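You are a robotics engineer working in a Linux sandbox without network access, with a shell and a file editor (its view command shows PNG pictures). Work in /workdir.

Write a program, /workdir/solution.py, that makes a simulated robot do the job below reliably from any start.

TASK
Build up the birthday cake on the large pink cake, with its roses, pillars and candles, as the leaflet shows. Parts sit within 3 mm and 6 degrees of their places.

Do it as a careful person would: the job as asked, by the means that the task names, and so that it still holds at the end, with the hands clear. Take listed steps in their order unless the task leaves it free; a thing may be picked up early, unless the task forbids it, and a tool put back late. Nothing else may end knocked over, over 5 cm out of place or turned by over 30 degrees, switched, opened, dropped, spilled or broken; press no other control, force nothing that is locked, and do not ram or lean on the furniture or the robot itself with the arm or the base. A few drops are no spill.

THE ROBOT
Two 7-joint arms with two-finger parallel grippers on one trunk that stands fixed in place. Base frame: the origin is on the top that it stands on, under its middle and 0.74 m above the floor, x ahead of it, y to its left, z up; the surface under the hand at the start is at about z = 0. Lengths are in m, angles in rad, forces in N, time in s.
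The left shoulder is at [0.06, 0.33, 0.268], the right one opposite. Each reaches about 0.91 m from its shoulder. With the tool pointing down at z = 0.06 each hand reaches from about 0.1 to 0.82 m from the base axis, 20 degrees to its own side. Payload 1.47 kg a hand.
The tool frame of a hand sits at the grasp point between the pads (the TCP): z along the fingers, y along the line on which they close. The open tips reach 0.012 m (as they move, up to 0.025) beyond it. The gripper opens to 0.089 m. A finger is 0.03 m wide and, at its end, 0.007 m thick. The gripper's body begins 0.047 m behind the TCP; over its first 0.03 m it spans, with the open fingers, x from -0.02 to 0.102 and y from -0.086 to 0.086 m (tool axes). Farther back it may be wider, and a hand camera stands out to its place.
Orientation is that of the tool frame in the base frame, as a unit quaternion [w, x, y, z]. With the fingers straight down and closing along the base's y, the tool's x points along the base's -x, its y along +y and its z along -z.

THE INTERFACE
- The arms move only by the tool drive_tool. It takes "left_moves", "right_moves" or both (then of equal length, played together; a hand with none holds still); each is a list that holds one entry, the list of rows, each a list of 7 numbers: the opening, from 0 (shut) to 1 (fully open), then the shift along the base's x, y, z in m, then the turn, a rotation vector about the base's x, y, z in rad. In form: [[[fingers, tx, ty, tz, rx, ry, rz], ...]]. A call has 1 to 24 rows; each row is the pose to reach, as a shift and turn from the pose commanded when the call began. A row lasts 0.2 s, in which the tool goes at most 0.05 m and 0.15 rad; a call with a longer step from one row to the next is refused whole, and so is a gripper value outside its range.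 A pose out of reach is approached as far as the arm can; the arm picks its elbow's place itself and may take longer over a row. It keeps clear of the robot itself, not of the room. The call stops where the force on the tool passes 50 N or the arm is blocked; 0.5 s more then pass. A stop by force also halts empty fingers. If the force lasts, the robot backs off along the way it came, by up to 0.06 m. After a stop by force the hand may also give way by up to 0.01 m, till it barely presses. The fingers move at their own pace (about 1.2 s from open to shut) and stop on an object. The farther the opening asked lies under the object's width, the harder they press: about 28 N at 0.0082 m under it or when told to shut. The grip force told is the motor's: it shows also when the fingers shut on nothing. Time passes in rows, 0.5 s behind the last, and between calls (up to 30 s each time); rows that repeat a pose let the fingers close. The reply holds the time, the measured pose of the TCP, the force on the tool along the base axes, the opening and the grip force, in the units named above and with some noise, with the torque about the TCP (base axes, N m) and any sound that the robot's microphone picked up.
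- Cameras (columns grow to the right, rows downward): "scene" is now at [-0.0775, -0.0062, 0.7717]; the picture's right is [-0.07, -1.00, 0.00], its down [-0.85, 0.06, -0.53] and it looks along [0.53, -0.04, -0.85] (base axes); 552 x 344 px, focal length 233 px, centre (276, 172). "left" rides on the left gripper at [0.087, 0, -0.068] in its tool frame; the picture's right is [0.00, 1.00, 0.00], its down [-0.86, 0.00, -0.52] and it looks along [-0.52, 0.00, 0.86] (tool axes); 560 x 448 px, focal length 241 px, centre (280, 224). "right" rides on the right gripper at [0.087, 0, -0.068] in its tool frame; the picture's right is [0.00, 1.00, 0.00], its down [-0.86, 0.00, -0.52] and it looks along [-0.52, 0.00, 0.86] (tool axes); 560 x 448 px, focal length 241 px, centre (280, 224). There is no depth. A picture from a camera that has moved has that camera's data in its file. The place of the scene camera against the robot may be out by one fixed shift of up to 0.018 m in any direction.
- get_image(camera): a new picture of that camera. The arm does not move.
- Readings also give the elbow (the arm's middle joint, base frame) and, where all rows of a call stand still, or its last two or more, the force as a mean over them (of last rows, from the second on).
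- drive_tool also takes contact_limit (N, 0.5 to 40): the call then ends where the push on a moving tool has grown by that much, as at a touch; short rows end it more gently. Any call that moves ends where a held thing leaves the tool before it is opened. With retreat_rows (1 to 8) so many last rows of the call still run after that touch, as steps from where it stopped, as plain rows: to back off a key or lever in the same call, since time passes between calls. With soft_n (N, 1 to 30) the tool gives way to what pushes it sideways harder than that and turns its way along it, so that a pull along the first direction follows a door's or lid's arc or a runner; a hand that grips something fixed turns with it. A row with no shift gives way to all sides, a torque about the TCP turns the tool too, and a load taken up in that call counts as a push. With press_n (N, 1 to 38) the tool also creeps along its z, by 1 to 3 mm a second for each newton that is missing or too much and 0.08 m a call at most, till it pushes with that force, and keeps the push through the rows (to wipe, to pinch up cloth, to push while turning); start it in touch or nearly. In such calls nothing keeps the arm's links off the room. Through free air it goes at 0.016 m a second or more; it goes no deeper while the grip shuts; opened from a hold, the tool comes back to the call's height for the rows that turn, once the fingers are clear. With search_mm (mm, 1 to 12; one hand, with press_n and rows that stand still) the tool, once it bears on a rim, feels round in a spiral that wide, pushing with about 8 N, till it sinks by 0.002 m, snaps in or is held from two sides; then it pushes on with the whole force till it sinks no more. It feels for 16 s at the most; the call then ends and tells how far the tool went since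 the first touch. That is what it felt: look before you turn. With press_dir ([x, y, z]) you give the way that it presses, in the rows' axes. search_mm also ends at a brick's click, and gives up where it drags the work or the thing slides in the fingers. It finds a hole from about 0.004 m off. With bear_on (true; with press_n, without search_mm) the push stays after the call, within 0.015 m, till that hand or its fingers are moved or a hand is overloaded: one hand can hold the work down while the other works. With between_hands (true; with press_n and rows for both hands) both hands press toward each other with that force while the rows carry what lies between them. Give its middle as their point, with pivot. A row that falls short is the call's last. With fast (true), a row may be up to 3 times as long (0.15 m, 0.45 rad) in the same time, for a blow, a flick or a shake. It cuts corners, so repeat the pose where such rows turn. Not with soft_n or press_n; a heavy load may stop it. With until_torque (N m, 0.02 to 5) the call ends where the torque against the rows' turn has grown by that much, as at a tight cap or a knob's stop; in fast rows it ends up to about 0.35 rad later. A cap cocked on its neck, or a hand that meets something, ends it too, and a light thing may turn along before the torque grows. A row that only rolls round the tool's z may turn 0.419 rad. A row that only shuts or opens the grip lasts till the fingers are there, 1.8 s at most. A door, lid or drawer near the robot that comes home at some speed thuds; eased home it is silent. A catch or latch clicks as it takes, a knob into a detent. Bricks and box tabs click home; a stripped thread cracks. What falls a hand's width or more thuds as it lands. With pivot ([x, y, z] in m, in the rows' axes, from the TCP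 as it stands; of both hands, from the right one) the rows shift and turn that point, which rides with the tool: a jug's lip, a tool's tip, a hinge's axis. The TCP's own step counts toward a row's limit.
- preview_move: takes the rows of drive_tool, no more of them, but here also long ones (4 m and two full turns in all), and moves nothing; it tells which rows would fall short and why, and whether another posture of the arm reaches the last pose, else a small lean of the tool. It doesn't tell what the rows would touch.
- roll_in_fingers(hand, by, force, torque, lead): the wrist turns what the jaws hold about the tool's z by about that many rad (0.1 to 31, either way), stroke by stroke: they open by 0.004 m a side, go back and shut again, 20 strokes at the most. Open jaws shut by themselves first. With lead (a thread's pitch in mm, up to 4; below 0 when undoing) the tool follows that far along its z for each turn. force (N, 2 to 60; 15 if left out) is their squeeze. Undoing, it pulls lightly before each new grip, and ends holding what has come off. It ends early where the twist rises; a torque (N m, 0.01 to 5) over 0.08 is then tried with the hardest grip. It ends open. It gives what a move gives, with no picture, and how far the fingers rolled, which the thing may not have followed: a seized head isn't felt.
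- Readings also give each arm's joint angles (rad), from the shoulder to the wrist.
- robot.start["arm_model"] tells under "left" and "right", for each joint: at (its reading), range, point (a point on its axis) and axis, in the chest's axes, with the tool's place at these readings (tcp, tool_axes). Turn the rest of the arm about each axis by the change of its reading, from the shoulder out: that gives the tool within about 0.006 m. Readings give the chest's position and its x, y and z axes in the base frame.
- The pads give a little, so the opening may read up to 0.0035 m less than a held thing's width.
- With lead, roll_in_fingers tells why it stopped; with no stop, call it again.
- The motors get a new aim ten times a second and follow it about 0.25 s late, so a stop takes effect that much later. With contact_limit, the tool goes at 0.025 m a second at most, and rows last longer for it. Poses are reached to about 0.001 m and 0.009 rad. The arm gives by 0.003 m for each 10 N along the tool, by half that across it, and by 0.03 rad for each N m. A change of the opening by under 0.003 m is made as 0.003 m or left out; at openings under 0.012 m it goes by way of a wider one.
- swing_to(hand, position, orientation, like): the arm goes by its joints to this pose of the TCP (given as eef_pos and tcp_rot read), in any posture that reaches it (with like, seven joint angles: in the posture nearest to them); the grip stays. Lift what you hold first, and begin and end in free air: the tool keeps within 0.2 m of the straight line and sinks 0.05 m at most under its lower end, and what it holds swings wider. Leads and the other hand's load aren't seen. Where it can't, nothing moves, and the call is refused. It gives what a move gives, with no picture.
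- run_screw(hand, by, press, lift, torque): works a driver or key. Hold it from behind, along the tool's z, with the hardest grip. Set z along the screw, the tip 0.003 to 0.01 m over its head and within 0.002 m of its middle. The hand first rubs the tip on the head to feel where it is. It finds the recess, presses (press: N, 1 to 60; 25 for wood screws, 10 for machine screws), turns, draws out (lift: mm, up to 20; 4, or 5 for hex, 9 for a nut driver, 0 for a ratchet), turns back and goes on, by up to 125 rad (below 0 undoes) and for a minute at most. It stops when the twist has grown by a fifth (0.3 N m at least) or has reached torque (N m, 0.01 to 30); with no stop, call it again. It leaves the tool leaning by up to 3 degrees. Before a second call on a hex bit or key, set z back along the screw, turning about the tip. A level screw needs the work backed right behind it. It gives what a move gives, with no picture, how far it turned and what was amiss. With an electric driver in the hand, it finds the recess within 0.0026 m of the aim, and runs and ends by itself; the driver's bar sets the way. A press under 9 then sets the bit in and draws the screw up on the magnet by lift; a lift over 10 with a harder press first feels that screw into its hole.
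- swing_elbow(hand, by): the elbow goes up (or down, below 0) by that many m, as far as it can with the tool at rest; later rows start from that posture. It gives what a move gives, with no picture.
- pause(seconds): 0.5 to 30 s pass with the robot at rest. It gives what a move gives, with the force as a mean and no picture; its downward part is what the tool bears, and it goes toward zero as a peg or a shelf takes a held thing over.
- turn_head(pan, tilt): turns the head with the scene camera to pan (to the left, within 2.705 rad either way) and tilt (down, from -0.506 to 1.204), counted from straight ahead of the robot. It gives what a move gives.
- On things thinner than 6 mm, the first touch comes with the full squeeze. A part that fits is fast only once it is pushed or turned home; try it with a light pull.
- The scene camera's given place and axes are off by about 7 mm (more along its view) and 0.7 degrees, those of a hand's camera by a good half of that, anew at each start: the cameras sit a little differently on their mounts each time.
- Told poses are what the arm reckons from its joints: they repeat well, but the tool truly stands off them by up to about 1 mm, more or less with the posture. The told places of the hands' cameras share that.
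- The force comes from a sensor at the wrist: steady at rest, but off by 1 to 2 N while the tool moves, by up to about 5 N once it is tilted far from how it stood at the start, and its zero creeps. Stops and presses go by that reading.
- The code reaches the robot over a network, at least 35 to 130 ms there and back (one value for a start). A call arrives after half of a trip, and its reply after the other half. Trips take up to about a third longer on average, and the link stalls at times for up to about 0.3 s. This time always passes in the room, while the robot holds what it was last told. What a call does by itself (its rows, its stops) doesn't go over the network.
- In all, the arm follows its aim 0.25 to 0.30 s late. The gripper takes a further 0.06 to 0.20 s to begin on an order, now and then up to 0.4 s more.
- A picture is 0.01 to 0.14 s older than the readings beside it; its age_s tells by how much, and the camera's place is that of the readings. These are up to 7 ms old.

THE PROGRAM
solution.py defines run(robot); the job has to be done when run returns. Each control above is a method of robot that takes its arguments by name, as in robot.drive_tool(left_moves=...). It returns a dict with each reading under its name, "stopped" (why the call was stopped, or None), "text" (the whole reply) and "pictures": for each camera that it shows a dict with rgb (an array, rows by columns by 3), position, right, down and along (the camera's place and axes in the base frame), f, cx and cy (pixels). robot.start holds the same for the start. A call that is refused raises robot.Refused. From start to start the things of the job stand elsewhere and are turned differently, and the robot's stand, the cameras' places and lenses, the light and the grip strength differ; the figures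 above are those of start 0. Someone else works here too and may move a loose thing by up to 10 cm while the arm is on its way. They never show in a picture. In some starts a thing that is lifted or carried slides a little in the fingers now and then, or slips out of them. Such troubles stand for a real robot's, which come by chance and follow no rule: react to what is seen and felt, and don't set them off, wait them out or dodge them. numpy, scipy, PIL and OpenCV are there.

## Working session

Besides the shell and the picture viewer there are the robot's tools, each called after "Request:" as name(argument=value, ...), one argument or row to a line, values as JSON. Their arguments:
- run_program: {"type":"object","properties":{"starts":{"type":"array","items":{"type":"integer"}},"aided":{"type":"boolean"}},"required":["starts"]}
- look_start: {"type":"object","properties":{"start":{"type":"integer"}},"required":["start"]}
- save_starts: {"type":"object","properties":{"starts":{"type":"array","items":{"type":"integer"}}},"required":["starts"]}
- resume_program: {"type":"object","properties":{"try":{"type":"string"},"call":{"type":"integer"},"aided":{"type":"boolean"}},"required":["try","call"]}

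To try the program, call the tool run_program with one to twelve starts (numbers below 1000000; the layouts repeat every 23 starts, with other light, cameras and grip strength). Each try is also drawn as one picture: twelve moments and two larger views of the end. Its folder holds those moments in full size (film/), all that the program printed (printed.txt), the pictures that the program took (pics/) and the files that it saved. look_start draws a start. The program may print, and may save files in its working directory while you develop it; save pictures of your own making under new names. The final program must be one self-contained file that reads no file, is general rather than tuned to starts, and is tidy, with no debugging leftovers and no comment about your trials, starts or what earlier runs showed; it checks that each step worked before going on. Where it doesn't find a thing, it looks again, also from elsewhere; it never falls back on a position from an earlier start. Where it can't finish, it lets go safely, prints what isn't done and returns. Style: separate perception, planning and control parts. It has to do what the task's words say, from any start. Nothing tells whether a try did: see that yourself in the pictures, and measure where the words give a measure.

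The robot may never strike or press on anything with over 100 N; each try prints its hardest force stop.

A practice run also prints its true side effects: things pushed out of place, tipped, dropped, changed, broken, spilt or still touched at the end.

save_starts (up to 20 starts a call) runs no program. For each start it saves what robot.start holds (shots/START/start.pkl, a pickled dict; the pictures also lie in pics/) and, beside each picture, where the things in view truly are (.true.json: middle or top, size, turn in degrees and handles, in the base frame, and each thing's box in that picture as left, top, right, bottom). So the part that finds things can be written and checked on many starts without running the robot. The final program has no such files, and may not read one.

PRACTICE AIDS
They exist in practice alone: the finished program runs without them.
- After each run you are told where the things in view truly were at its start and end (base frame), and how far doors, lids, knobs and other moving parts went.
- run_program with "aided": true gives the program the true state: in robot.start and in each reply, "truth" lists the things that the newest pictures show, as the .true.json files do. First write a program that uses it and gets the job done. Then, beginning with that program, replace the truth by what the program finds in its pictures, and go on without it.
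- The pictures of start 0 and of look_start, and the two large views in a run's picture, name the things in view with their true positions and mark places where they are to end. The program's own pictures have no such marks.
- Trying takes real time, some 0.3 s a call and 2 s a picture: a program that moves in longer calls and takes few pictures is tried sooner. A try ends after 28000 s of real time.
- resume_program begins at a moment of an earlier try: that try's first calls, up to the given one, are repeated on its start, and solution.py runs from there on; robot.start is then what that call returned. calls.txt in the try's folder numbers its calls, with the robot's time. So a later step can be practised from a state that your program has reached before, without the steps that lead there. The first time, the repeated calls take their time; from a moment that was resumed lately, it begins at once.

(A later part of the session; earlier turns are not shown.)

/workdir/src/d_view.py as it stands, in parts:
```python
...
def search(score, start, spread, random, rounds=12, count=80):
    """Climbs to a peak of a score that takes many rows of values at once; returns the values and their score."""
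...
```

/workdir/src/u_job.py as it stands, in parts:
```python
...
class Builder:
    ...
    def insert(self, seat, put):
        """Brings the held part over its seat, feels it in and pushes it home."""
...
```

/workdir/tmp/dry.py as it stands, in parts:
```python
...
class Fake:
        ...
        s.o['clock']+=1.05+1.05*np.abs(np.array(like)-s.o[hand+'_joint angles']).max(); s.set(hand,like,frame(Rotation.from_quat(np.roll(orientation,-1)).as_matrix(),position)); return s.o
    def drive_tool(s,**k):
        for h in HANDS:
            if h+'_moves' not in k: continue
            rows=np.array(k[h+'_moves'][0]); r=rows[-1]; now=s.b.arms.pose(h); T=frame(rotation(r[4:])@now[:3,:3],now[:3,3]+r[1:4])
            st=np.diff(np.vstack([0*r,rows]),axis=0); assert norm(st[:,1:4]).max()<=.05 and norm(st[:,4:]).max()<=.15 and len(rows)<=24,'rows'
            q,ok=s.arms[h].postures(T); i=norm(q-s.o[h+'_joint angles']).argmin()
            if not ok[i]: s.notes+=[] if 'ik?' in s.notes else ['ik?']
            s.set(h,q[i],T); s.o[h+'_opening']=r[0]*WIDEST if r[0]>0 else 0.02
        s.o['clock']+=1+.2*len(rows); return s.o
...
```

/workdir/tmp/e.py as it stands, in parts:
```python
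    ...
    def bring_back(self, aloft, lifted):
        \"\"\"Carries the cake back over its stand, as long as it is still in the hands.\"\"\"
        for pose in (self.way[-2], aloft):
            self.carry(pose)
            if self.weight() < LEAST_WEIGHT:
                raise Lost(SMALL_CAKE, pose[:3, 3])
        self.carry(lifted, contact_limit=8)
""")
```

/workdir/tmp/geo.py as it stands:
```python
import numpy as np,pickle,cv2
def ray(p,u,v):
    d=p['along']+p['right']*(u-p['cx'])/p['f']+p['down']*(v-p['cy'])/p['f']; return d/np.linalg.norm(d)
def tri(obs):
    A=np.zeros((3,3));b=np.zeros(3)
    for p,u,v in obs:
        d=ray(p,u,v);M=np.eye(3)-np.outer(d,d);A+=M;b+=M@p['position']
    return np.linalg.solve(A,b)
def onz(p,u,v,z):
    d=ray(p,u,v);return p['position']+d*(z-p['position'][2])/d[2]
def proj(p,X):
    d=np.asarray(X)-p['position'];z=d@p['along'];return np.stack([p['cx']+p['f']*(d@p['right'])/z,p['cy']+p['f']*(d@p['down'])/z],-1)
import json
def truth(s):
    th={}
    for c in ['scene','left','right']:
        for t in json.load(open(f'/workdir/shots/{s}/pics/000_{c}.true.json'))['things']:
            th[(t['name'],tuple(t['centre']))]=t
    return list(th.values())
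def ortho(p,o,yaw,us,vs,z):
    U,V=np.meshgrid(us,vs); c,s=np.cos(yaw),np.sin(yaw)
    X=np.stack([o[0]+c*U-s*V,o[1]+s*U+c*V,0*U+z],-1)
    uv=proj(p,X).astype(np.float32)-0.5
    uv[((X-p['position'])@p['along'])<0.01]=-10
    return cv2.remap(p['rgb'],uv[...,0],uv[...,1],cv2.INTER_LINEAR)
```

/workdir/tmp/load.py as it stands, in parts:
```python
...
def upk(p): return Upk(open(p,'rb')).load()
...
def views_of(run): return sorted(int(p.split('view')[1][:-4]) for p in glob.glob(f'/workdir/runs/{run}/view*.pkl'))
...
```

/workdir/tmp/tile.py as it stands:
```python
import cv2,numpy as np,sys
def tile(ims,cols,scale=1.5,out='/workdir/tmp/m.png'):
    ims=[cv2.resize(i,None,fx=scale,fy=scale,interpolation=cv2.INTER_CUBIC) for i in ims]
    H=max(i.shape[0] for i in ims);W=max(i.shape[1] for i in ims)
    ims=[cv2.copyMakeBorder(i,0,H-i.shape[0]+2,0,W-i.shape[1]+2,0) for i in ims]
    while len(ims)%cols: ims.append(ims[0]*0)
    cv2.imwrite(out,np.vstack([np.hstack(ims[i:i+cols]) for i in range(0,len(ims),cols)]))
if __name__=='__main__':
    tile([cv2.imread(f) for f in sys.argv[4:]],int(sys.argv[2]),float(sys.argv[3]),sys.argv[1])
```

View /workdir/tmp/m2.png

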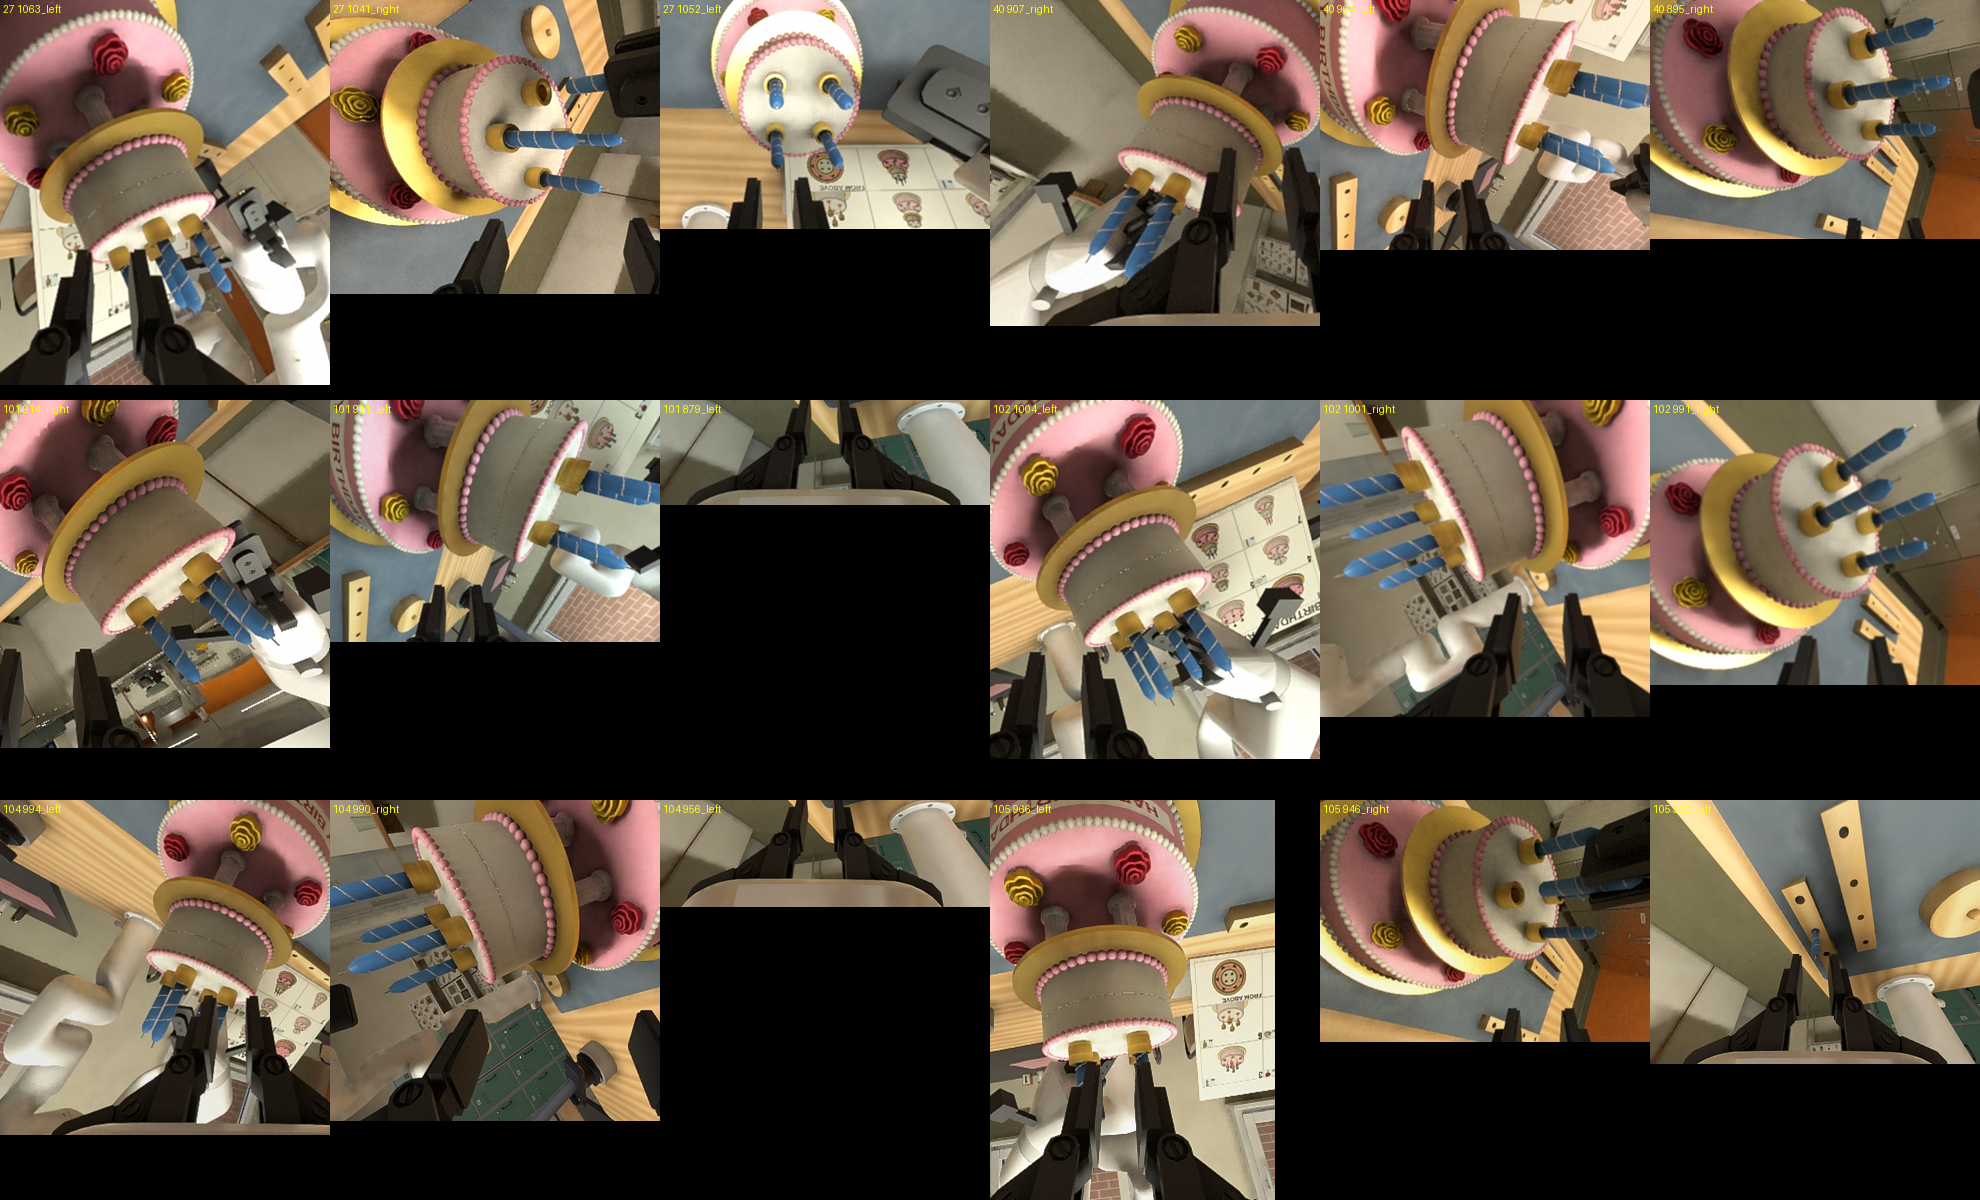

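View /workdir/tmp/m.png

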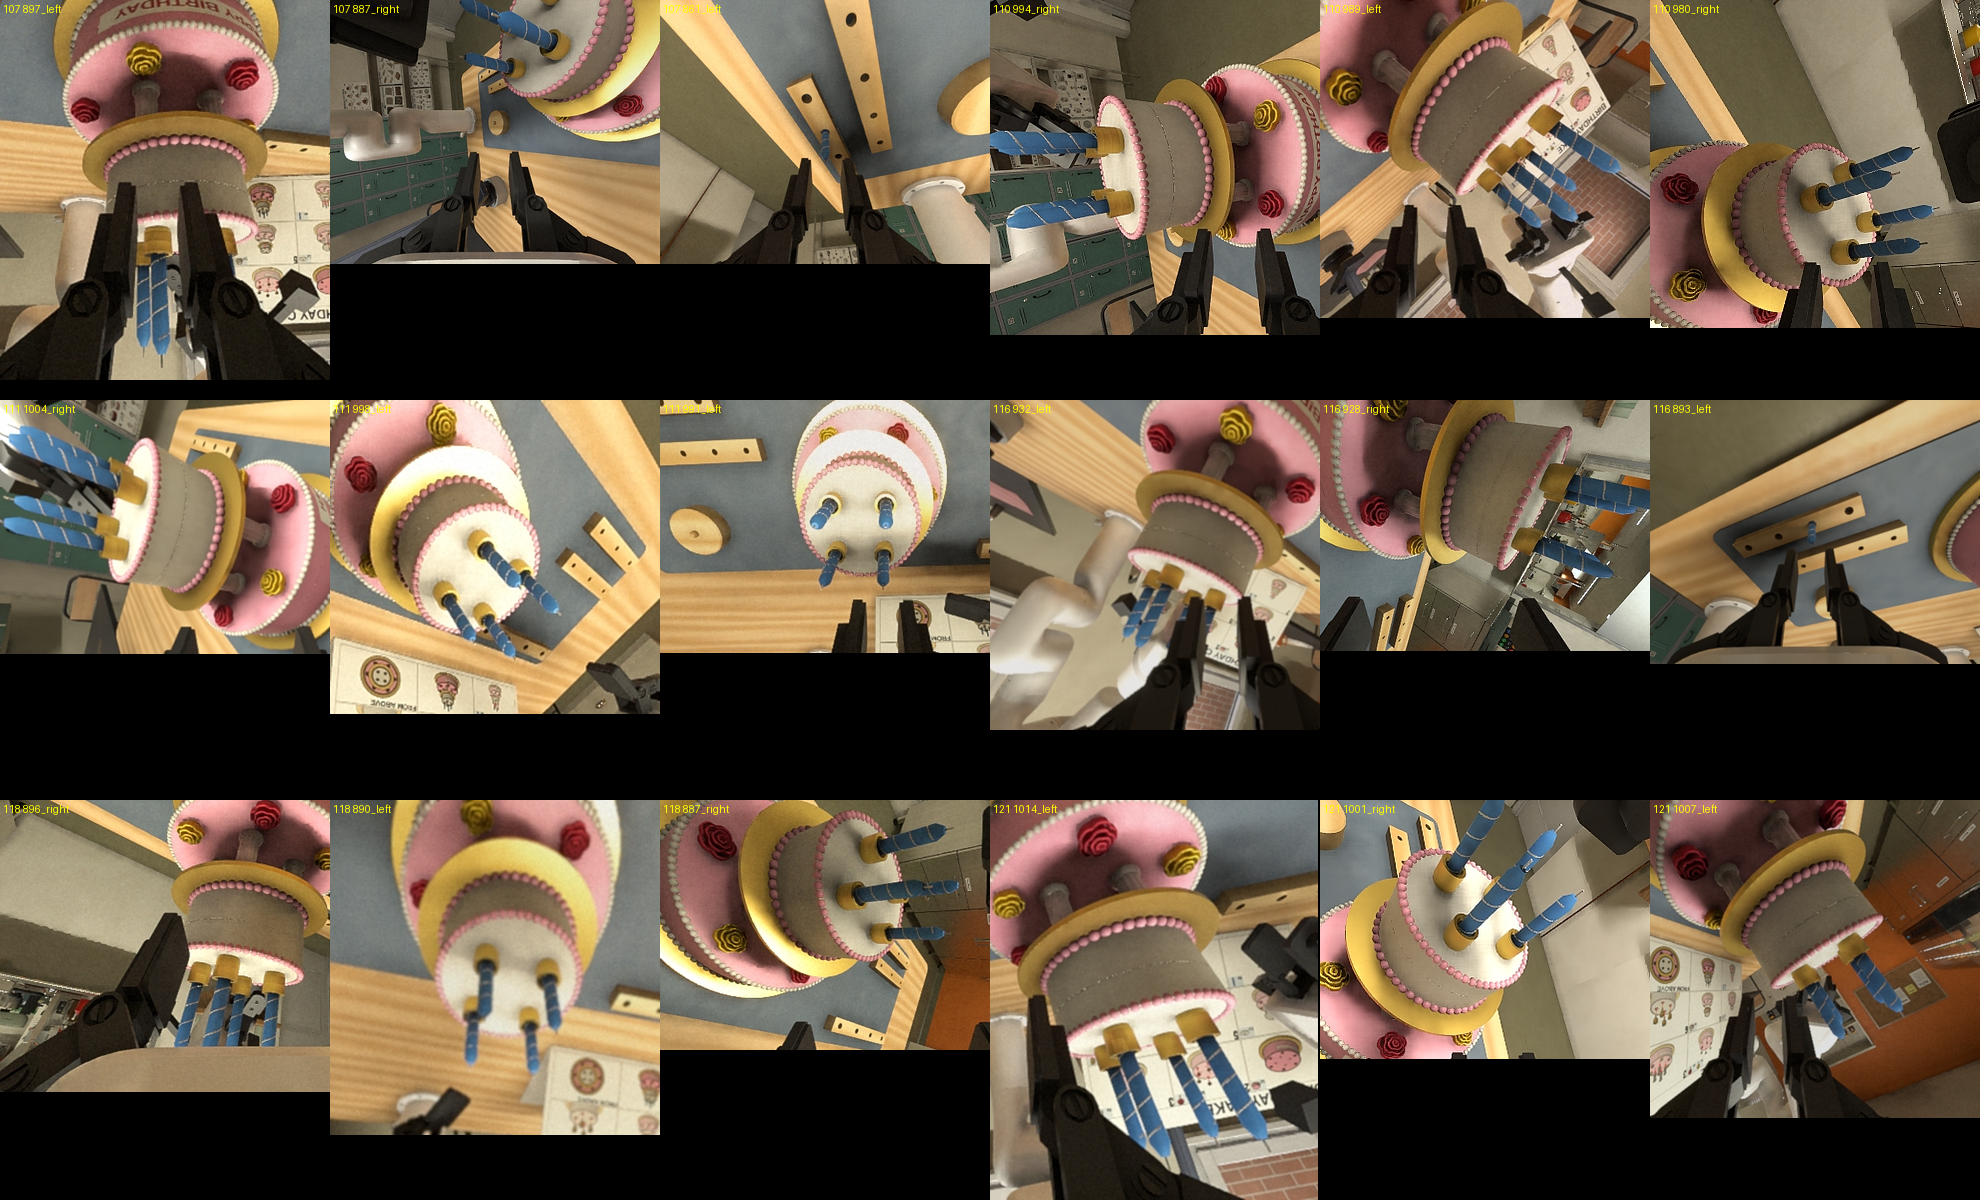

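```bash
cd /workdir && cat tmp/load.py | head -40; cat tmp/t71.py; ls runs/030_start2 | head -30; python3 - <<'EOF'
import sys; sys.path.insert(0,'/workdir/tmp')
exec(open('/workdir/tmp/load.py').read())
import glob
f=sorted(glob.glob('/workdir/runs/033_start63/view*.pkl'))[5]
v=upk(f)
print([t for t in v.truth if 'white' in t['name'] or 'separator' in t['name'] or 'pink' in t['name']])
EOF
```

```text
import glob,pickle,time,sys,json
exec(''.join(open(f).read() for f in sorted(glob.glob('/workdir/src/[a-x]_*.py'))))
np.set_printoptions(precision=4,suppress=True,linewidth=170)
sys.path.insert(0,'/workdir/tmp')
from tile import tile
from geo import truth
def start(s): return pickle.load(open(f'/workdir/shots/{s}/start.pkl','rb'))
def data(path):
    d=pickle.load(open(path,'rb')); V=[]
    for x in d['views']:
        v=View.__new__(View); v.__dict__.update(x); V.append(v); v.tints=tints_of(v.rgb)
        v.robot=[Box(p,h) if n=='Box' else Ball(p[:3,3],h) for n,p,h in v.robot] if isinstance(v.robot,list) else []
    d['views']=V; return d
def bgr(v): return np.ascontiguousarray(v.rgb[:,:,::-1])
SURV={int(p.split('start')[1].split('/')[0]):p for p in glob.glob('/workdir/runs/011_start*/data.pkl')}
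def alltruth(d,s=None):
    T={}
    for v in d['views']:
        for t in v.truth or []: T[(t['name'],tuple(t['centre']))]=t
    return list(T.values())
def readtool(v):
    i=0 if v.hand=='left' else 1; n=len(v.robot)//2
    return v.robot[i*n+17].pose@inverse(hand_boxes(0.0888)[0][0].pose)
def calibrated(s):
    import os
    d=data(SURV[s]); V=[v for v in d['views'] if v.hand]; f=f'/workdir/tmp/cal{s}.pkl'
    for v in V: v.tool=frame(v.tool[:3,:3],readtool(v)[:3,3])
    if not os.path.exists(f):
        S=[v.past() for v in V]
        pose,m,ok=calibrate(S,find_pink_disc(S,d['mat']))
        for v in V: v.pose=v.tool@m[v.hand]
        if not first_hole_is_red([v.past() for v in V],pose): pose=pose@frame(about(2,np.pi))
        pickle.dump((pose,m),open(f,'wb'))
    d['cake'],d['mounts']=pickle.load(open(f,'rb'))
    for v in V: v.pose=v.tool@d['mounts'][v.hand]
    d['hand']=V; d['scenes']=[View(d['start']['pictures']['scene']),d['views'][-1]]; d['truth']=alltruth(d)
    return d

def laid(s):
    d=calibrated(s); board,lf,casts=pickle.load(open(f'/workdir/tmp/lay{s}.pkl','rb'))
exec(open('/workdir/tmp/load.py').read())
import os
for run in sorted(os.path.basename(p) for p in glob.glob(f'/workdir/runs/{sys.argv[1]}_*')):
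    if len(sys.argv)>2 and run[9:] not in sys.argv[2:]: continue
    L=[]
    for n in views_of(run)[::-1][:40]:
        for t in upk(f'/workdir/runs/{run}/view{n}.pkl').truth or []:
            if not any(x['name']==t['name'] and norm(np.subtract(x['centre'],t['centre']))<0.02 for x in L): L.append(t)
    big=[t for t in L if 'large pink' in t['name']][0]; c=np.array(big['centre']); yaw=np.radians(big['yaw'])
    def errs(key,z,r,n,first):
        P=np.array([t['centre'] for t in L if key in t['name'] and abs(t['centre'][2]-z)<.003 and norm(np.subtract(t['centre'],c)[:2])<r+.006]).reshape(-1,3)
        N=c+r*direction(yaw+np.radians(first+360*np.arange(n)/n))
        return np.array([(p-N[norm((N-p)[:,:2]).argmin()])[:2] for p in P]).reshape(-1,2)*1000
    out=[run[9:]]
    for key,z,r,n,first in (('rose',.086,.075,12,0),('pillar',.101,.04,4,45),('separator',.148,0,1,0),('small white',.17,0,1,0),('holder',.196,.03,4,45),('twist',.229,.03,4,45)):
        e=errs(key,z,r,n,first); out.append(f"{key[:4]} {np.round(e.mean(0),1) if len(e) else ''} "+'/'.join('%.1f'%x for x in norm(e)) if key!='rose' else 'rose %.1f'%norm(e).max(initial=0))
    sm=[t for t in L if 'small white' in t['name']][0]
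    print(' '.join(out),'dyaw',(sm['yaw']-big['yaw']+45)%90-45, 'tilts',max(t['tilt'] for t in L if t['centre'][2]>.07 and norm(np.subtract(t['centre'],c)[:2])<.1))
calls.txt
film
film.png
log.txt
pics
printed.txt
snaps.pkl
solution.py
view102.pkl
view103.pkl
view106.pkl
view107.pkl
view110.pkl
view111.pkl
view114.pkl
view115.pkl
view118.pkl
view119.pkl
view12.pkl
view122.pkl
view123.pkl
view15.pkl
view19.pkl
view22.pkl
view25.pkl
view28.pkl
view3.pkl
view31.pkl
view34.pkl
view37.pkl
[{'name': 'large pink cake', 'centre': [0.465, -0.033, 0.049], 'size': [0.23, 0.23, 0.077], 'yaw': 136.0, 'tilt': 0, 'foot_top_z': [0.01, 0.087]}, {'name': 'separator plate', 'centre': [0.465, -0.034, 0.148], 'size': [0.112, 0.112, 0.039], 'yaw': -135.0, 'tilt': 0, 'foot_top_z': [0.128, 0.167]}, {'name': 'small white cake', 'centre': [0.214, 0.124, 0.065], 'size': [0.144, 0.144, 0.055], 'yaw': 135.0, 'tilt': 1, 'foot_top_z': [0.036, 0.095]}]
```

```bash
cd /workdir && sed -n 1,262p src/c_world.py | grep -v '^\s*$' | sed -n 60,230p
```

```text
                 ring_of_holes(6, 75, 0, 3.7) + ring_of_holes(4, 40, 45, 5.6))
SMALL_CAKE = Shape('small cake', plain('white', (0, 53), (51, 53)) + plain('gold', (51, 72), (55, 72)),
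                   ring_of_holes(4, 30, 45, 3.7), entry=25)
# The grey board, seen from below. Its racks are (x of each hole, y, height above the table, bore).
MAT_HALF = np.array([0.42, 0.15, 0.005])
MAT_TOP = 2 * MAT_HALF[2]
RACKS = [(range(-375, -264, 55), 110, 32, 3.7), (range(-375, -264, 55), 50, 32, 3.7),
         (range(-365, -199, 55), -110, 34, 5.6), (range(170, 306, 45), 55, 30, 3.7),
         (range(215, 366, 50), 115, 26, 5.0)]
BOARD = Shape('board', plain('grey', (0, 1), (32, 1)), [(x, y, bore) for xs, y, _, bore in RACKS[:4] for x in xs])
STAND_PLACE, STAND_RADIUS, STAND_TOP = np.array([0.29, -0.06, 0]), 36 * MM, 38 * MM
# The leaflet: a sheet on a stand. It leans back by the first angle, or by the second if it lies on its back.
SHEET_HALF = np.array([0, 0.21, 0.1485])
SHEET_LEANS = np.radians([26.8, 50.7])
FEET = BIG_CAKE.holes[6:] + UP * PLATE.length
BASE = frame(origin=UP * SMALL_CAKE.length)
PLATFORMS = ('board', BIG_CAKE.name, PLATE.name, SMALL_CAKE.name)
def upright(origin, yaw=0.0):
    """The pose of a shape that stands with its top at the origin."""
    return frame(about(2, yaw) @ about(0, np.pi), origin)
class Obstacle:
    """Anything that the arms keep clear of."""
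    def __init__(self, name, solids, colour=None):
        self.name, self.colour = name, colour
        self.fill(solids)
    def solids_of(self, *colours):
        return self.solids if self.colour in colours else []
    def fill(self, solids):
        self.solids = solids
        self.centre = np.mean([solid.centre for solid in solids], 0)
        self.reach = max(norm(solid.centre - self.centre) + solid.reach for solid in solids)
        self.summit = max(99 - solid.distance(solid.centre * [1, 1, 0] + 99 * UP) for solid in solids)
    def distance(self, points):
        return np.min([solid.distance(points) for solid in self.solids], 0)
class Thing(Obstacle):
    """A thing of the job, with its shape and its pose."""
    def __init__(self, shape, pose):
        self.name, self.shape = shape.name, shape
        self.place(pose)
    def place(self, pose):
        self.pose, self.top, self.axis = pose, pose[:3, 3], pose[:3, 2]
        self.middle = self.point(self.shape.middle)
        self.fill([Cylinder(self.point(a), self.axis, b - a, r) for a, b, r, _ in self.shape.sections()])
    def point(self, depth):
        return self.top + self.axis * depth
    def solids_of(self, *colours):
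        return [solid for solid, section in zip(self.solids, self.shape.sections()) if section[3] in colours]
    def holes(self):
        return transform(self.pose, self.shape.holes)
class Seat:
    """The place of a part: its top lies `height` above the top of the host, over one of its holes or its middle."""
    def __init__(self, shape, host, hole, height):
        self.shape, self.host, self.hole, self.part = shape, host, hole, None
        self.place = frame(origin=(0 if hole is None else host.shape.holes[hole]) - UP * height * MM)
    @property
    def pose(self):
        return self.host.pose @ self.place
    @property
    def mouth(self):
        """Where the part's lowest end goes in."""
        return self.pose[:3, 3] - UP * (self.shape.length + self.shape.feet - self.shape.entry)
def seats_of(cake, small):
    """The seats of all parts, in the leaflet's steps."""
    return [[Seat(ROSES[('red', 'yellow')[hole % 2]], cake, hole, 17) for hole in range(6)],
            [Seat(PILLAR, cake, hole, 50) for hole in range(6, 10)],
            [Seat(PLATE, cake, None, 80)],
            [Seat(SMALL_CAKE, cake, None, 110)],
            [Seat(HOLDER, small, hole, 15) for hole in range(4)],
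            [Seat(CANDLE, small, hole, 60) for hole in range(4)]]
def board_at(pose):
    """The board with its racks and the small cake's stand."""
    table = BOARD.length
    blocks = [((0, 0, table - MAT_HALF[2]), MAT_HALF)]
    for xs, y, height, _ in RACKS:
        blocks.append((np.array([np.mean(xs), y, table / MM - height / 2]) * MM,
                       np.array([np.ptp(xs) / 2 + 18, 14.5, height / 2]) * MM))
    foot = transform(pose, STAND_PLACE[None])[0] * [1, 1, 0]
    solids = [Box(pose @ frame(origin=centre), half) for centre, half in blocks]
    return Obstacle('board', solids + [Cylinder(foot, UP, STAND_TOP, STAND_RADIUS)])
def leaflet_at(sheet):
    """The leaflet with the stand behind it; the sheet's pose lies in its middle, with x the way it faces."""
    ridge = transform(sheet, SHEET_HALF[None] * [0, 0, 1])[0]
    back = -unit(sheet[:3, 0] * [1, 1, 0])
    heel = ridge * [1, 1, 0] + back * 0.06
    rear = frame(axes_along(ridge - heel, back), (ridge + heel) / 2)
    return Obstacle('leaflet', [Box(sheet @ frame(origin=(-3 * MM, 0, 0)), SHEET_HALF + 4 * MM),
                                Box(rear @ frame(origin=(-0.03, 0, -0.02)), (0.03, 0.17, ridge[2] / 2 - 0.02)),
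                                Box(frame(axes_along(UP, back), heel - back * 0.09), (0.095, 0.21, 6 * MM))], 'white')
def level_under(points, platforms):
    """The height of the highest platform over or under each point; the table is at 0."""
    level = np.zeros(points.shape[:-1])
    for solid in platforms:
        within = solid.distance(points * [1, 1, 0] + solid.centre * UP) < 0
        level = np.maximum(level, within * (solid.centre[2] + np.ravel(solid.half)[-1]))
    return level
# Where the leaflet may stand, till it has been found: out on the table, or in front of the robot.
UNSEEN = [Obstacle('far', [Box(frame(origin=(0.73, 0, 0)), (0.5, 1.2, 0.27))]),
          Obstacle('near', [Box(frame(origin=(0.25, -0.04, 0)), (0.12, 0.21, 0.27))])]
class World:
    """What is known to stand on the table."""
    ROOM = 30 * MM
    def __init__(self):
        self.items = []
        self.reset()
    def reset(self):
        self.items[:] = [Obstacle('head post', HEAD_POST), *UNSEEN]
    def add(self, item):
        self.items.append(item)
        return item
    def without(self, item):
        other = copy.copy(self)
        other.items = [kept for kept in self.items if kept is not item]
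        return other
    def things(self):
        return [item for item in self.items if isinstance(item, Thing)]
    def solids(self, ignore=()):
        return [solid for item in self.items if item not in ignore for solid in item.solids]
    def platforms(self, spot, radius):
        """The level-topped solids near a spot on which a part could rest; the mat comes first."""
        large = [solid for item in self.items if item.name in PLATFORMS for solid in item.solids]
        return large[:1] + [solid for solid in large[1:] if solid.distance(spot) < radius]
    def mat(self):
        return next(item for item in self.items if item.name == 'board').solids[0]
    def room(self, points, ignore):
        """How far each point is from all that stands on the table or the mat."""
        mat = self.mat()
        return np.min([solid.distance(points) for solid in self.solids(ignore) if solid is not mat], 0)
    def clearance(self, centres, radii, ignore=()):
        """The least gap, up to ROOM, between each set of balls (n, m, 3) and the world."""
        points, radii = centres.reshape(-1, 3), np.broadcast_to(radii, centres.shape[:2]).ravel()
        gaps = np.minimum(points[:, 2] - np.minimum(radii, 0.06), self.ROOM)
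        bottoms = points[:, 2] - radii - self.ROOM
        for item in self.items:
            if item in ignore:
                continue
            low = np.flatnonzero(bottoms < item.summit)
            near = low[norm(points[low] - item.centre) < item.reach + self.ROOM + radii[low]]
            if len(near):
                gaps[near] = np.minimum(gaps[near], item.distance(points[near]) - radii[near])
        return gaps.reshape(centres.shape[:2]).min(1)
```

```bash
cd /workdir && cat > tmp/t92.py <<'EOF'
exec(open('/workdir/tmp/load.py').read())
import os,re
for run in sorted(os.path.basename(p) for p in glob.glob(f'/workdir/runs/{sys.argv[1]}_*')):
    L=open(f'/workdir/runs/{run}/log.txt').read().split('\n')
    i=[k for k,l in enumerate(L) if l.startswith('* cradle [')]
    if not i: continue
    n0=int(re.search(r'#(\d+)',L[i[0]+1]).group(1))
    out=[];last=None
    for n in views_of(run):
        if n0-6<n<n0+70:
            T=upk(f'/workdir/runs/{run}/view{n}.pkl').truth or []
            for t in T:
                if 'large pink' in t['name']: big=t
                if 'separ' in t['name']: pl=t
            for t in T:
                if 'small white' in t['name']:
                    k=(t['centre'],t['yaw'],t['tilt'])
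                    if k!=last: out.append(f"#{n} {np.round(np.array(t['centre'])*1000).astype(int).tolist()} y{t['yaw']:.0f} t{t['tilt']}")
                    last=k
    print(run,L[i[0]][9:],'big',big['centre'][:2],big['yaw'],'plate',pl['centre'][:2]); print('    ',' | '.join(out))
EOF
python3 tmp/t92.py 030; python3 tmp/t92.py 033;  python3 tmp/t71.py 028
```

```text
030_start10 ['l b-24 t24 w86 c3.8', 'r b30 t30 w86 c1.6'] big [0.487, -0.034] 133.0 plate [0.617, -0.173]
     #65 [246, 138, 66] y133 t0 | #81 [247, 136, 65] y133 t0 | #85 [247, 136, 79] y132 t1 | #89 [247, 136, 231] y132 t1 | #93 [489, -36, 231] y132 t1 | #97 [488, -36, 192] y132 t1 | #101 [489, -39, 191] y132 t7 | #105 [488, -36, 191] y132 t2 | #109 [489, -41, 191] y133 t13 | #113 [488, -36, 192] y132 t3 | #117 [490, -42, 190] y133 t18 | #121 [489, -36, 192] y132 t5 | #125 [495, -33, 156] y138 t44 | #129 [498, -37, 148] y138 t32
030_start13 ['l b-30 t30 w55 c3.7', 'r b30 t30 w86 c2.2'] big [0.428, -0.055] 132.0 plate [0.556, -0.195]
     #61 [188, 119, 66] y132 t0 | #77 [187, 118, 66] y131 t0 | #81 [188, 120, 78] y131 t1 | #85 [187, 119, 230] y131 t1 | #89 [428, -55, 229] y132 t2 | #93 [427, -55, 189] y132 t2 | #97 [427, -58, 189] y132 t5 | #101 [426, -55, 189] y131 t1 | #105 [426, -60, 188] y132 t11 | #109 [426, -55, 189] y132 t2 | #113 [427, -61, 187] y133 t16 | #117 [426, -54, 188] y131 t3 | #121 [424, -64, 155] y141 t42 | #125 [428, -66, 148] y134 t32
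030_start17 ['l b-24 t24 w86 c3.5', 'r b-36 t36 w86 c3.1'] big [0.465, -0.033] 136.0 plate [0.602, -0.165]
     #60 [215, 125, 66] y136 t0 | #76 [214, 124, 65] y136 t1 | #80 [214, 123, 78] y135 t1 | #84 [214, 123, 231] y135 t1 | #88 [465, -33, 230] y136 t1 | #92 [464, -34, 190] y135 t1 | #96 [463, -37, 190] y135 t6 | #100 [465, -34, 190] y135 t1 | #104 [463, -39, 190] y136 t10 | #108 [464, -34, 190] y135 t1 | #112 [462, -40, 189] y136 t14 | #116 [464, -34, 190] y135 t2 | #120 [461, -42, 188] y137 t18 | #124 [464, -34, 188] y135 t2
030_start18 ['l b-36 t36 w72 c3.6', 'r b30 t30 w86 c2.2'] big [0.5, 0.04] 43.0 plate [0.598, -0.166]
     #62 [216, 131, 66] y135 t0 | #78 [216, 131, 66] y136 t1 | #82 [216, 131, 79] y135 t0 | #86 [216, 131, 232] y135 t1 | #90 [501, 41, 233] y133 t1 | #94 [500, 41, 192] y133 t1 | #98 [500, 38, 193] y133 t7 | #102 [500, 41, 193] y132 t1 | #106 [501, 36, 192] y133 t13 | #110 [501, 41, 193] y132 t2 | #114 [500, 34, 191] y133 t18 | #118 [501, 42, 191] y132 t3 | #122 [503, 35, 155] y137 t42 | #126 [503, 37, 151] y135 t36
030_start19 ['l b30 t30 w86 c1.6', 'r b-36 t36 w55 c5.0'] big [0.497, 0.161] 88.0 plate [0.491, -0.029]
     #62 [448, 452, 66] y88 t0 | #76 [447, 453, 66] y88 t1 | #80 [448, 452, 77] y88 t0 | #81 [448, 452, 78] y88 t0 | #84 [447, 454, 231] y88 t2 | #88 [497, 162, 230] y88 t2 | #92 [497, 161, 190] y88 t2 | #96 [495, 159, 190] y88 t4 | #100 [497, 162, 190] y88 t3 | #104 [494, 157, 191] y88 t9 | #108 [497, 162, 190] y88 t3 | #112 [494, 155, 191] y88 t12 | #116 [497, 161, 190] y88 t4 | #120 [493, 153, 190] y88 t16 | #124 [496, 162, 188] y88 t3
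030_start2 ['l b30 t30 w86 c1.6', 'r b-30 t30 w72 c1.7'] big [0.462, 0.155] 0.0 plate [0.51, -0.041]
     #60 [468, 441, 66] y88 t0 | #74 [467, 441, 66] y88 t1 | #78 [467, 440, 79] y88 t0 | #82 [467, 441, 232] y88 t1 | #86 [462, 155, 232] y91 t2 | #90 [461, 155, 191] y90 t2 | #94 [461, 153, 192] y90 t4 | #98 [462, 156, 192] y90 t2 | #102 [461, 150, 192] y90 t9 | #106 [462, 156, 191] y90 t3 | #110 [461, 149, 191] y90 t13 | #114 [462, 156, 191] y91 t2 | #118 [460, 147, 189] y91 t20 | #122 [462, 156, 189] y91 t2
033_start63 ['l b-24 t24 w86 c3.2', 'r b-36 t36 w86 c3.1'] big [0.465, -0.033] 136.0 plate [0.465, -0.033]
     #532 [215, 125, 66] y136 t0 | #548 [214, 124, 65] y135 t1 | #552 [214, 124, 78] y135 t1 | #557 [214, 128, 231] y134 t11 | #561 [212, 125, 230] y134 t3 | #566 [462, -41, 232] y136 t10 | #570 [462, -37, 232] y137 t1 | #582 [465, -33, 170] y132 t0
22 rose 1.4 pill [ 0.8 -0.8] 1.4/1.5/1.3/0.1 sepa [ 1. -1.] 1.4 smal [ 1. -1.] 1.4 hold [ 0.8 -0.8] 1.1/1.2/1.1/1.1 twis [ 1.3 -0.7] 1.8/1.1 dyaw 1.0 tilts 5
48 rose 0.5 pill [-0.3 -0.5] 0.8/0.4/0.8/0.8 sepa [-1. -1.] 1.4 smal [ 0. -1.] 1.0 hold [-0.6 -1.3] 1.2/1.1/2.2 twis [ 0.2 -1.2] 1.2 dyaw -1.0 tilts 1
50 rose 1.1 pill [ 0.3 -0.5] 0.4/1.0/0.8/0.4 sepa [0. 0.] 0.0 smal [0. 0.] 0.0 hold [-0.4  0.7] 0.8/0.3/1.7 twis   dyaw 1.0 tilts 0
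52 rose 1.3 pill [-0.2 -1. ] 1.3/0.8/1.4/0.8 sepa [ 0. -1.] 1.0 smal [0. 0.] 0.0 hold [ 0.6 -0.4] 0.3/1.3/1.6 twis [ 1.6 -0.7] 2.3/1.6 dyaw -1.0 tilts 1
53 rose 1.3 pill [0.  0.2] 0.7/0.7/0.7/0.3 sepa [ 0. -1.] 1.0 smal [-1. -1.] 1.4 hold [-1.  -0.5] 1.1/1.8/2.1/0.5 twis [-1.  -0.2] 1.1/1.8/0.5 dyaw 0.0 tilts 1
57 rose 1.4 pill [0.3 0.3] 0.8/0.8/0.4/0.4 sepa [0. 1.] 1.0 smal [0. 1.] 1.0 hold [-0.3  1.4] 2.2/1.1/1.2 twis [-0.2  0.8] 0.8 dyaw 1.0 tilts 1
58 rose 0.8 pill [-0.  1.] 1.0/1.0/1.0/1.0 sepa [0. 1.] 1.0 smal [0. 1.] 1.0 hold [0.3 1. ] 0.0/2.0/1.4 twis [0.  1.5] 2.0/1.0 dyaw 1.0 tilts 1
59 rose 1.2 pill [0.5 0. ] 1.1/1.1/0.1/0.1 sepa [1. 0.] 1.0 smal [0. 0.] 0.0 hold [0.8 0. ] 1.1/0.6/0.4/1.1 twis [0.7 0.1] 0.6/1.1/1.1 dyaw 0.0 tilts 1
61 rose 1.0 pill [0.7 0. ] 1.0/0.0/1.0/1.0 sepa [1. 0.] 1.0 smal [1. 0.] 1.0 hold [1.  0.7] 1.4/1.4/1.0 twis [1. 0.] 2.0/0.0 dyaw 0.0 tilts 1
62 rose 0.8 pill [-0.   0.3] 1.0/0.0/0.0/0.0 sepa [1. 1.] 1.4 smal [1. 1.] 1.4 hold [0.3 0.7] 0.0/1.4/1.0 twis [0.7 0.3] 0.0/1.0/1.4 dyaw -1.0 tilts 0
63 rose 1.2 pill [ 1.  -0.3] 1.0/1.2/1.3/0.7 sepa [2. 0.] 2.0 smal   hold   twis   dyaw -34.0 tilts 0
64 rose 1.1 pill [ 0.3 -0.3] 0.6/0.4/0.4/1.1 sepa [0. 0.] 0.0 smal [0. 0.] 0.0 hold [0.3 0. ] 0.1/0.1/1.0 twis [ 0.5 -0. ] 1.0/0.1 dyaw -1.0 tilts 1
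```

```bash
cd /workdir && sed -n 600,603p runs/034_start121/calls.txt; grep -n "left_moves" runs/034_start121/calls.txt | grep "right_moves" | head -3; ls runs/034_start121; for r in 028_start22 028_start48 028_start53 028_start57; do echo $r; grep -A200 "^\* cradle \[" runs/$r/log.txt | grep -m1 -B200 "NOTE SMALL" | grep "drive_tool.* left .* right " | sed 's/ q=\[[^]]*\]//g; s/rt=.* t=/t=/; s/drive_tool//; s/contact_limit/cl/; s/STOPPED stopped/STOP/' | tail -7 | cut -c1-250; done
```

```text
600 923.5 s drive_tool
601 924.6 s pause
602 928.5 s drive_tool
603 929.6 s pause
calls.txt
film
film.png
pics
printed.txt
solution.py
028_start22
   #530  t=800.1  left n=9 d=[  0.3  -0.2 151.3] p=[0.2545, 0.1835, 0.1965] F=[2.0, 4.9, -1.7] w=0.0868 right n=9 d=[ 2.000e-01 -1.000e-01  1.516e+02] p=[0.2102, 0.0564, 0.2003] F=[-1.2, -5.3, -1.9] w=0.072
   #531  t=804.1  left n=17 d=[ 2.713e+02 -1.331e+02  1.000e-01] p=[0.5266, 0.0513, 0.1958] F=[1.4, 2.7, -1.2] w=0.0863 right n=17 d=[ 277.9 -135.2    0.3] p=[0.4889, -0.0787, 0.2018] F=[-0.5, -3.1, -2.0] w=0.072
   #532  t=806.2  left n=7 d=[ -1.1  -0.4 -30.6] p=[0.5254, 0.0507, 0.1658] F=[1.4, 2.5, -1.2] w=0.0863 right n=7 d=[ -1.   -0.5 -30.9] p=[0.4883, -0.0788, 0.1701] F=[-0.6, -3.0, -1.8] w=0.072
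   #534  t=810.4 cl=5 left n=12 d=[ -0.    0.  -12.9] p=[0.5247, 0.0504, 0.1527] F=[1.3, 2.7, -1.5] w=0.0863 right n=12 d=[ -0.   -0.  -12.9] p=[0.4885, -0.0784, 0.157] F=[-0.3, -3.1, -1.7] w=0.072
   #536  t=816.4 cl=5 left n=21 d=[  0.  -0. -20.] p=[0.5254, 0.0495, 0.135] F=[1.8, 2.8, 0.2] w=0.0863 right n=21 d=[  0.   0. -20.] p=[0.4874, -0.0776, 0.1377] F=[-0.3, -2.9, -0.4] w=0.072
   #537  t=819.4  left n=12 d=[ 3.9  9.6 -0.1] p=[0.5286, 0.0587, 0.1337] F=[0.2, -0.5, 0.3] w=0.0861 right n=12 d=[ -1.8 -10.2   1.9] p=[0.486, -0.0874, 0.1398] F=[0.6, 0.0, -0.2] w=0.0715
   #538  t=821.7  left n=8 d=[15.5 23.7 48.7] p=[0.5436, 0.0824, 0.1824] F=[0.2, -0.4, 0.2] w=0.0861 right n=8 d=[ -1.6 -32.6  44.4] p=[0.4848, -0.1207, 0.184] F=[0.6, 0.0, -0.2] w=0.0715
028_start48
   #563  t=928.5  left n=9 d=[  0.3   1.1 152.8] p=[0.4984, 0.5001, 0.1985] F=[0.5, 3.7, -3.1] w=0.0863 right n=9 d=[  0.4   1.  152.5] p=[0.4354, 0.3776, 0.2005] F=[-2.3, -2.2, -2.3] w=0.0716
   #564  t=932.3  left n=16 d=[  -8.5 -285.2   -0.4] p=[0.4901, 0.2156, 0.1975] F=[0.8, 4.2, -3.0] w=0.0863 right n=16 d=[  -3.6 -287.6   -0.6] p=[0.432, 0.0898, 0.201] F=[-2.7, -2.5, -2.0] w=0.0716
   #565  t=934.4  left n=7 d=[  0.   -0.3 -31.1] p=[0.4898, 0.2146, 0.167] F=[0.4, 3.8, -2.8] w=0.0863 right n=7 d=[ -0.2  -0.2 -30.9] p=[0.4316, 0.0899, 0.1699] F=[-2.1, -2.4, -1.8] w=0.0716
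   #567  t=938.5 cl=5 left n=12 d=[ -0.   -0.  -12.8] p=[0.4892, 0.2145, 0.1532] F=[0.3, 3.0, -2.9] w=0.0863 right n=12 d=[ -0.    0.  -12.8] p=[0.4311, 0.0903, 0.1572] F=[-1.9, -1.8, -1.7] w=0.0716
   #569  t=944.4 cl=5 left n=21 d=[  0.   -0.  -19.6] p=[0.4898, 0.2151, 0.1348] F=[0.6, 3.7, -0.7] w=0.0868 right n=21 d=[  0.    0.  -19.6] p=[0.4317, 0.09, 0.1376] F=[-2.6, -2.3, -1.9] w=0.0724
   #570  t=947.5  left n=12 d=[3.9 8.3 0.2] p=[0.4938, 0.2229, 0.1349] F=[-1.1, 0.7, -1.1] w=0.086 right n=12 d=[-4.2 -9.5  1.4] p=[0.4275, 0.0814, 0.1395] F=[-1.1, 0.5, -0.7] w=0.0716
   #571  t=949.5  left n=7 d=[11.4 25.5 47.7] p=[0.5045, 0.2478, 0.1824] F=[-1.2, 0.7, -1.4] w=0.086 right n=7 d=[-11.7 -25.9  47.1] p=[0.4161, 0.0548, 0.1867] F=[-1.3, 1.3, -0.5] w=0.0716
028_start53
   #485  t=740.8  left n=16 d=[ 2.467e+02 -1.605e+02 -2.000e-01] p=[0.4656, 0.0416, 0.1981] F=[0.3, 5.4, -1.9] w=0.0719 right n=16 d=[ 2.469e+02 -1.605e+02 -1.000e-01] p=[0.4774, -0.0968, 0.1954] F=[-1.0, -4.9, -1.5] w=0.0869
   #486  t=742.8  left n=7 d=[ -0.6  -1.  -30.7] p=[0.4646, 0.0401, 0.1675] F=[0.3, 4.6, -1.6] w=0.0719 right n=7 d=[ -0.5  -1.  -30.3] p=[0.4768, -0.0973, 0.1656] F=[-0.7, -4.5, -1.7] w=0.0865
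   #488  t=747.2 cl=5 left n=13 d=[  0.    0.  -13.3] p=[0.465, 0.04, 0.1546] F=[0.0, 4.7, -1.5] w=0.0719 right n=13 d=[  0.    0.  -13.3] p=[0.4767, -0.0972, 0.1519] F=[-0.7, -4.4, -1.5] w=0.0865
   #490  t=753.1 cl=5 left n=21 d=[ -0.  -0. -20.] p=[0.4648, 0.0397, 0.136] F=[0.6, 4.1, 0.2] w=0.0724 right n=21 d=[ -0.  -0. -20.] p=[0.4774, -0.0976, 0.1323] F=[-0.6, -4.2, 0.5] w=0.0871
   #491  t=755.2  left n=12 d=[-0.  10.3  1.3] p=[0.4653, 0.0457, 0.1364] F=[0.5, 1.0, -0.1] w=0.0719 right n=12 d=[ 1.3 -8.7  1. ] p=[0.4769, -0.1013, 0.1329] F=[-0.8, -0.5, 0.5] w=0.0856 STOP in row 8 (right hand): the held thing left the tool; the
   #492  t=757.2  left n=7 d=[-0.5  4.3  0.9] p=[0.4647, 0.0498, 0.1369] F=[0.6, 1.2, 0.4] w=0.0719 right n=7 d=[ 1.8 -5.   0.4] p=[0.4784, -0.1065, 0.1339] F=[-0.8, -0.8, -0.1] w=0.0856
   #493  t=760.1  left n=7 d=[ 0.  27.7 48. ] p=[0.4647, 0.0774, 0.1854] F=[0.2, 1.4, 0.2] w=0.0719 right n=7 d=[  5.3 -26.9  47.1] p=[0.4836, -0.1331, 0.1803] F=[-0.8, -1.1, 0.0] w=0.0856
028_start57
   #506  t=750.3  left n=9 d=[  0.3   0.5 153.2] p=[0.4509, 0.4985, 0.1991] F=[1.1, 3.6, -1.1] w=0.086 right n=9 d=[  0.6   0.4 153. ] p=[0.4299, 0.3628, 0.2002] F=[-0.4, -2.8, -0.9] w=0.0716
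   #507  t=754.1  left n=16 d=[  61.9 -288.5   -0.3] p=[0.5131, 0.2109, 0.1985] F=[1.7, 3.3, -1.5] w=0.086 right n=16 d=[ 6.220e+01 -2.885e+02 -1.000e-01] p=[0.4917, 0.0744, 0.2013] F=[-0.7, -2.7, -0.8] w=0.0716
   #508  t=756.1  left n=7 d=[  0.2  -0.5 -31.7] p=[0.5135, 0.2101, 0.1662] F=[1.6, 3.5, -1.6] w=0.086 right n=7 d=[  0.1  -0.5 -30.9] p=[0.4921, 0.0737, 0.1697] F=[-0.9, -2.9, -0.7] w=0.0716
   #510  t=760.2 cl=5 left n=12 d=[  0.    0.  -12.4] p=[0.5138, 0.2094, 0.1546] F=[1.0, 2.8, -1.0] w=0.0856 right n=12 d=[  0.   -0.  -12.4] p=[0.4916, 0.0745, 0.1582] F=[-0.4, -2.6, -0.7] w=0.0716
   #512  t=766.3 cl=5 left n=22 d=[  0.    0.  -20.8] p=[0.5141, 0.21, 0.134] F=[1.4, 3.9, 0.5] w=0.086 right n=22 d=[  0.   -0.  -20.8] p=[0.492, 0.0743, 0.1379] F=[-0.6, -2.8, -0.8] w=0.072
   #513  t=769.3  left n=12 d=[1.7 9.2 0.5] p=[0.5153, 0.2184, 0.1343] F=[0.3, 0.3, 0.5] w=0.0856 right n=12 d=[ -2.5 -10.4   1. ] p=[0.4891, 0.0649, 0.139] F=[-0.1, 0.5, 0.7] w=0.0716
   #514  t=771.4  left n=7 d=[ 5.1 28.  47.8] p=[0.5203, 0.2464, 0.1818] F=[0.6, 0.0, 0.6] w=0.0852 right n=7 d=[ -4.3 -28.   47.6] p=[0.4845, 0.0369, 0.1865] F=[0.1, 0.4, 0.5] w=0.0716
```

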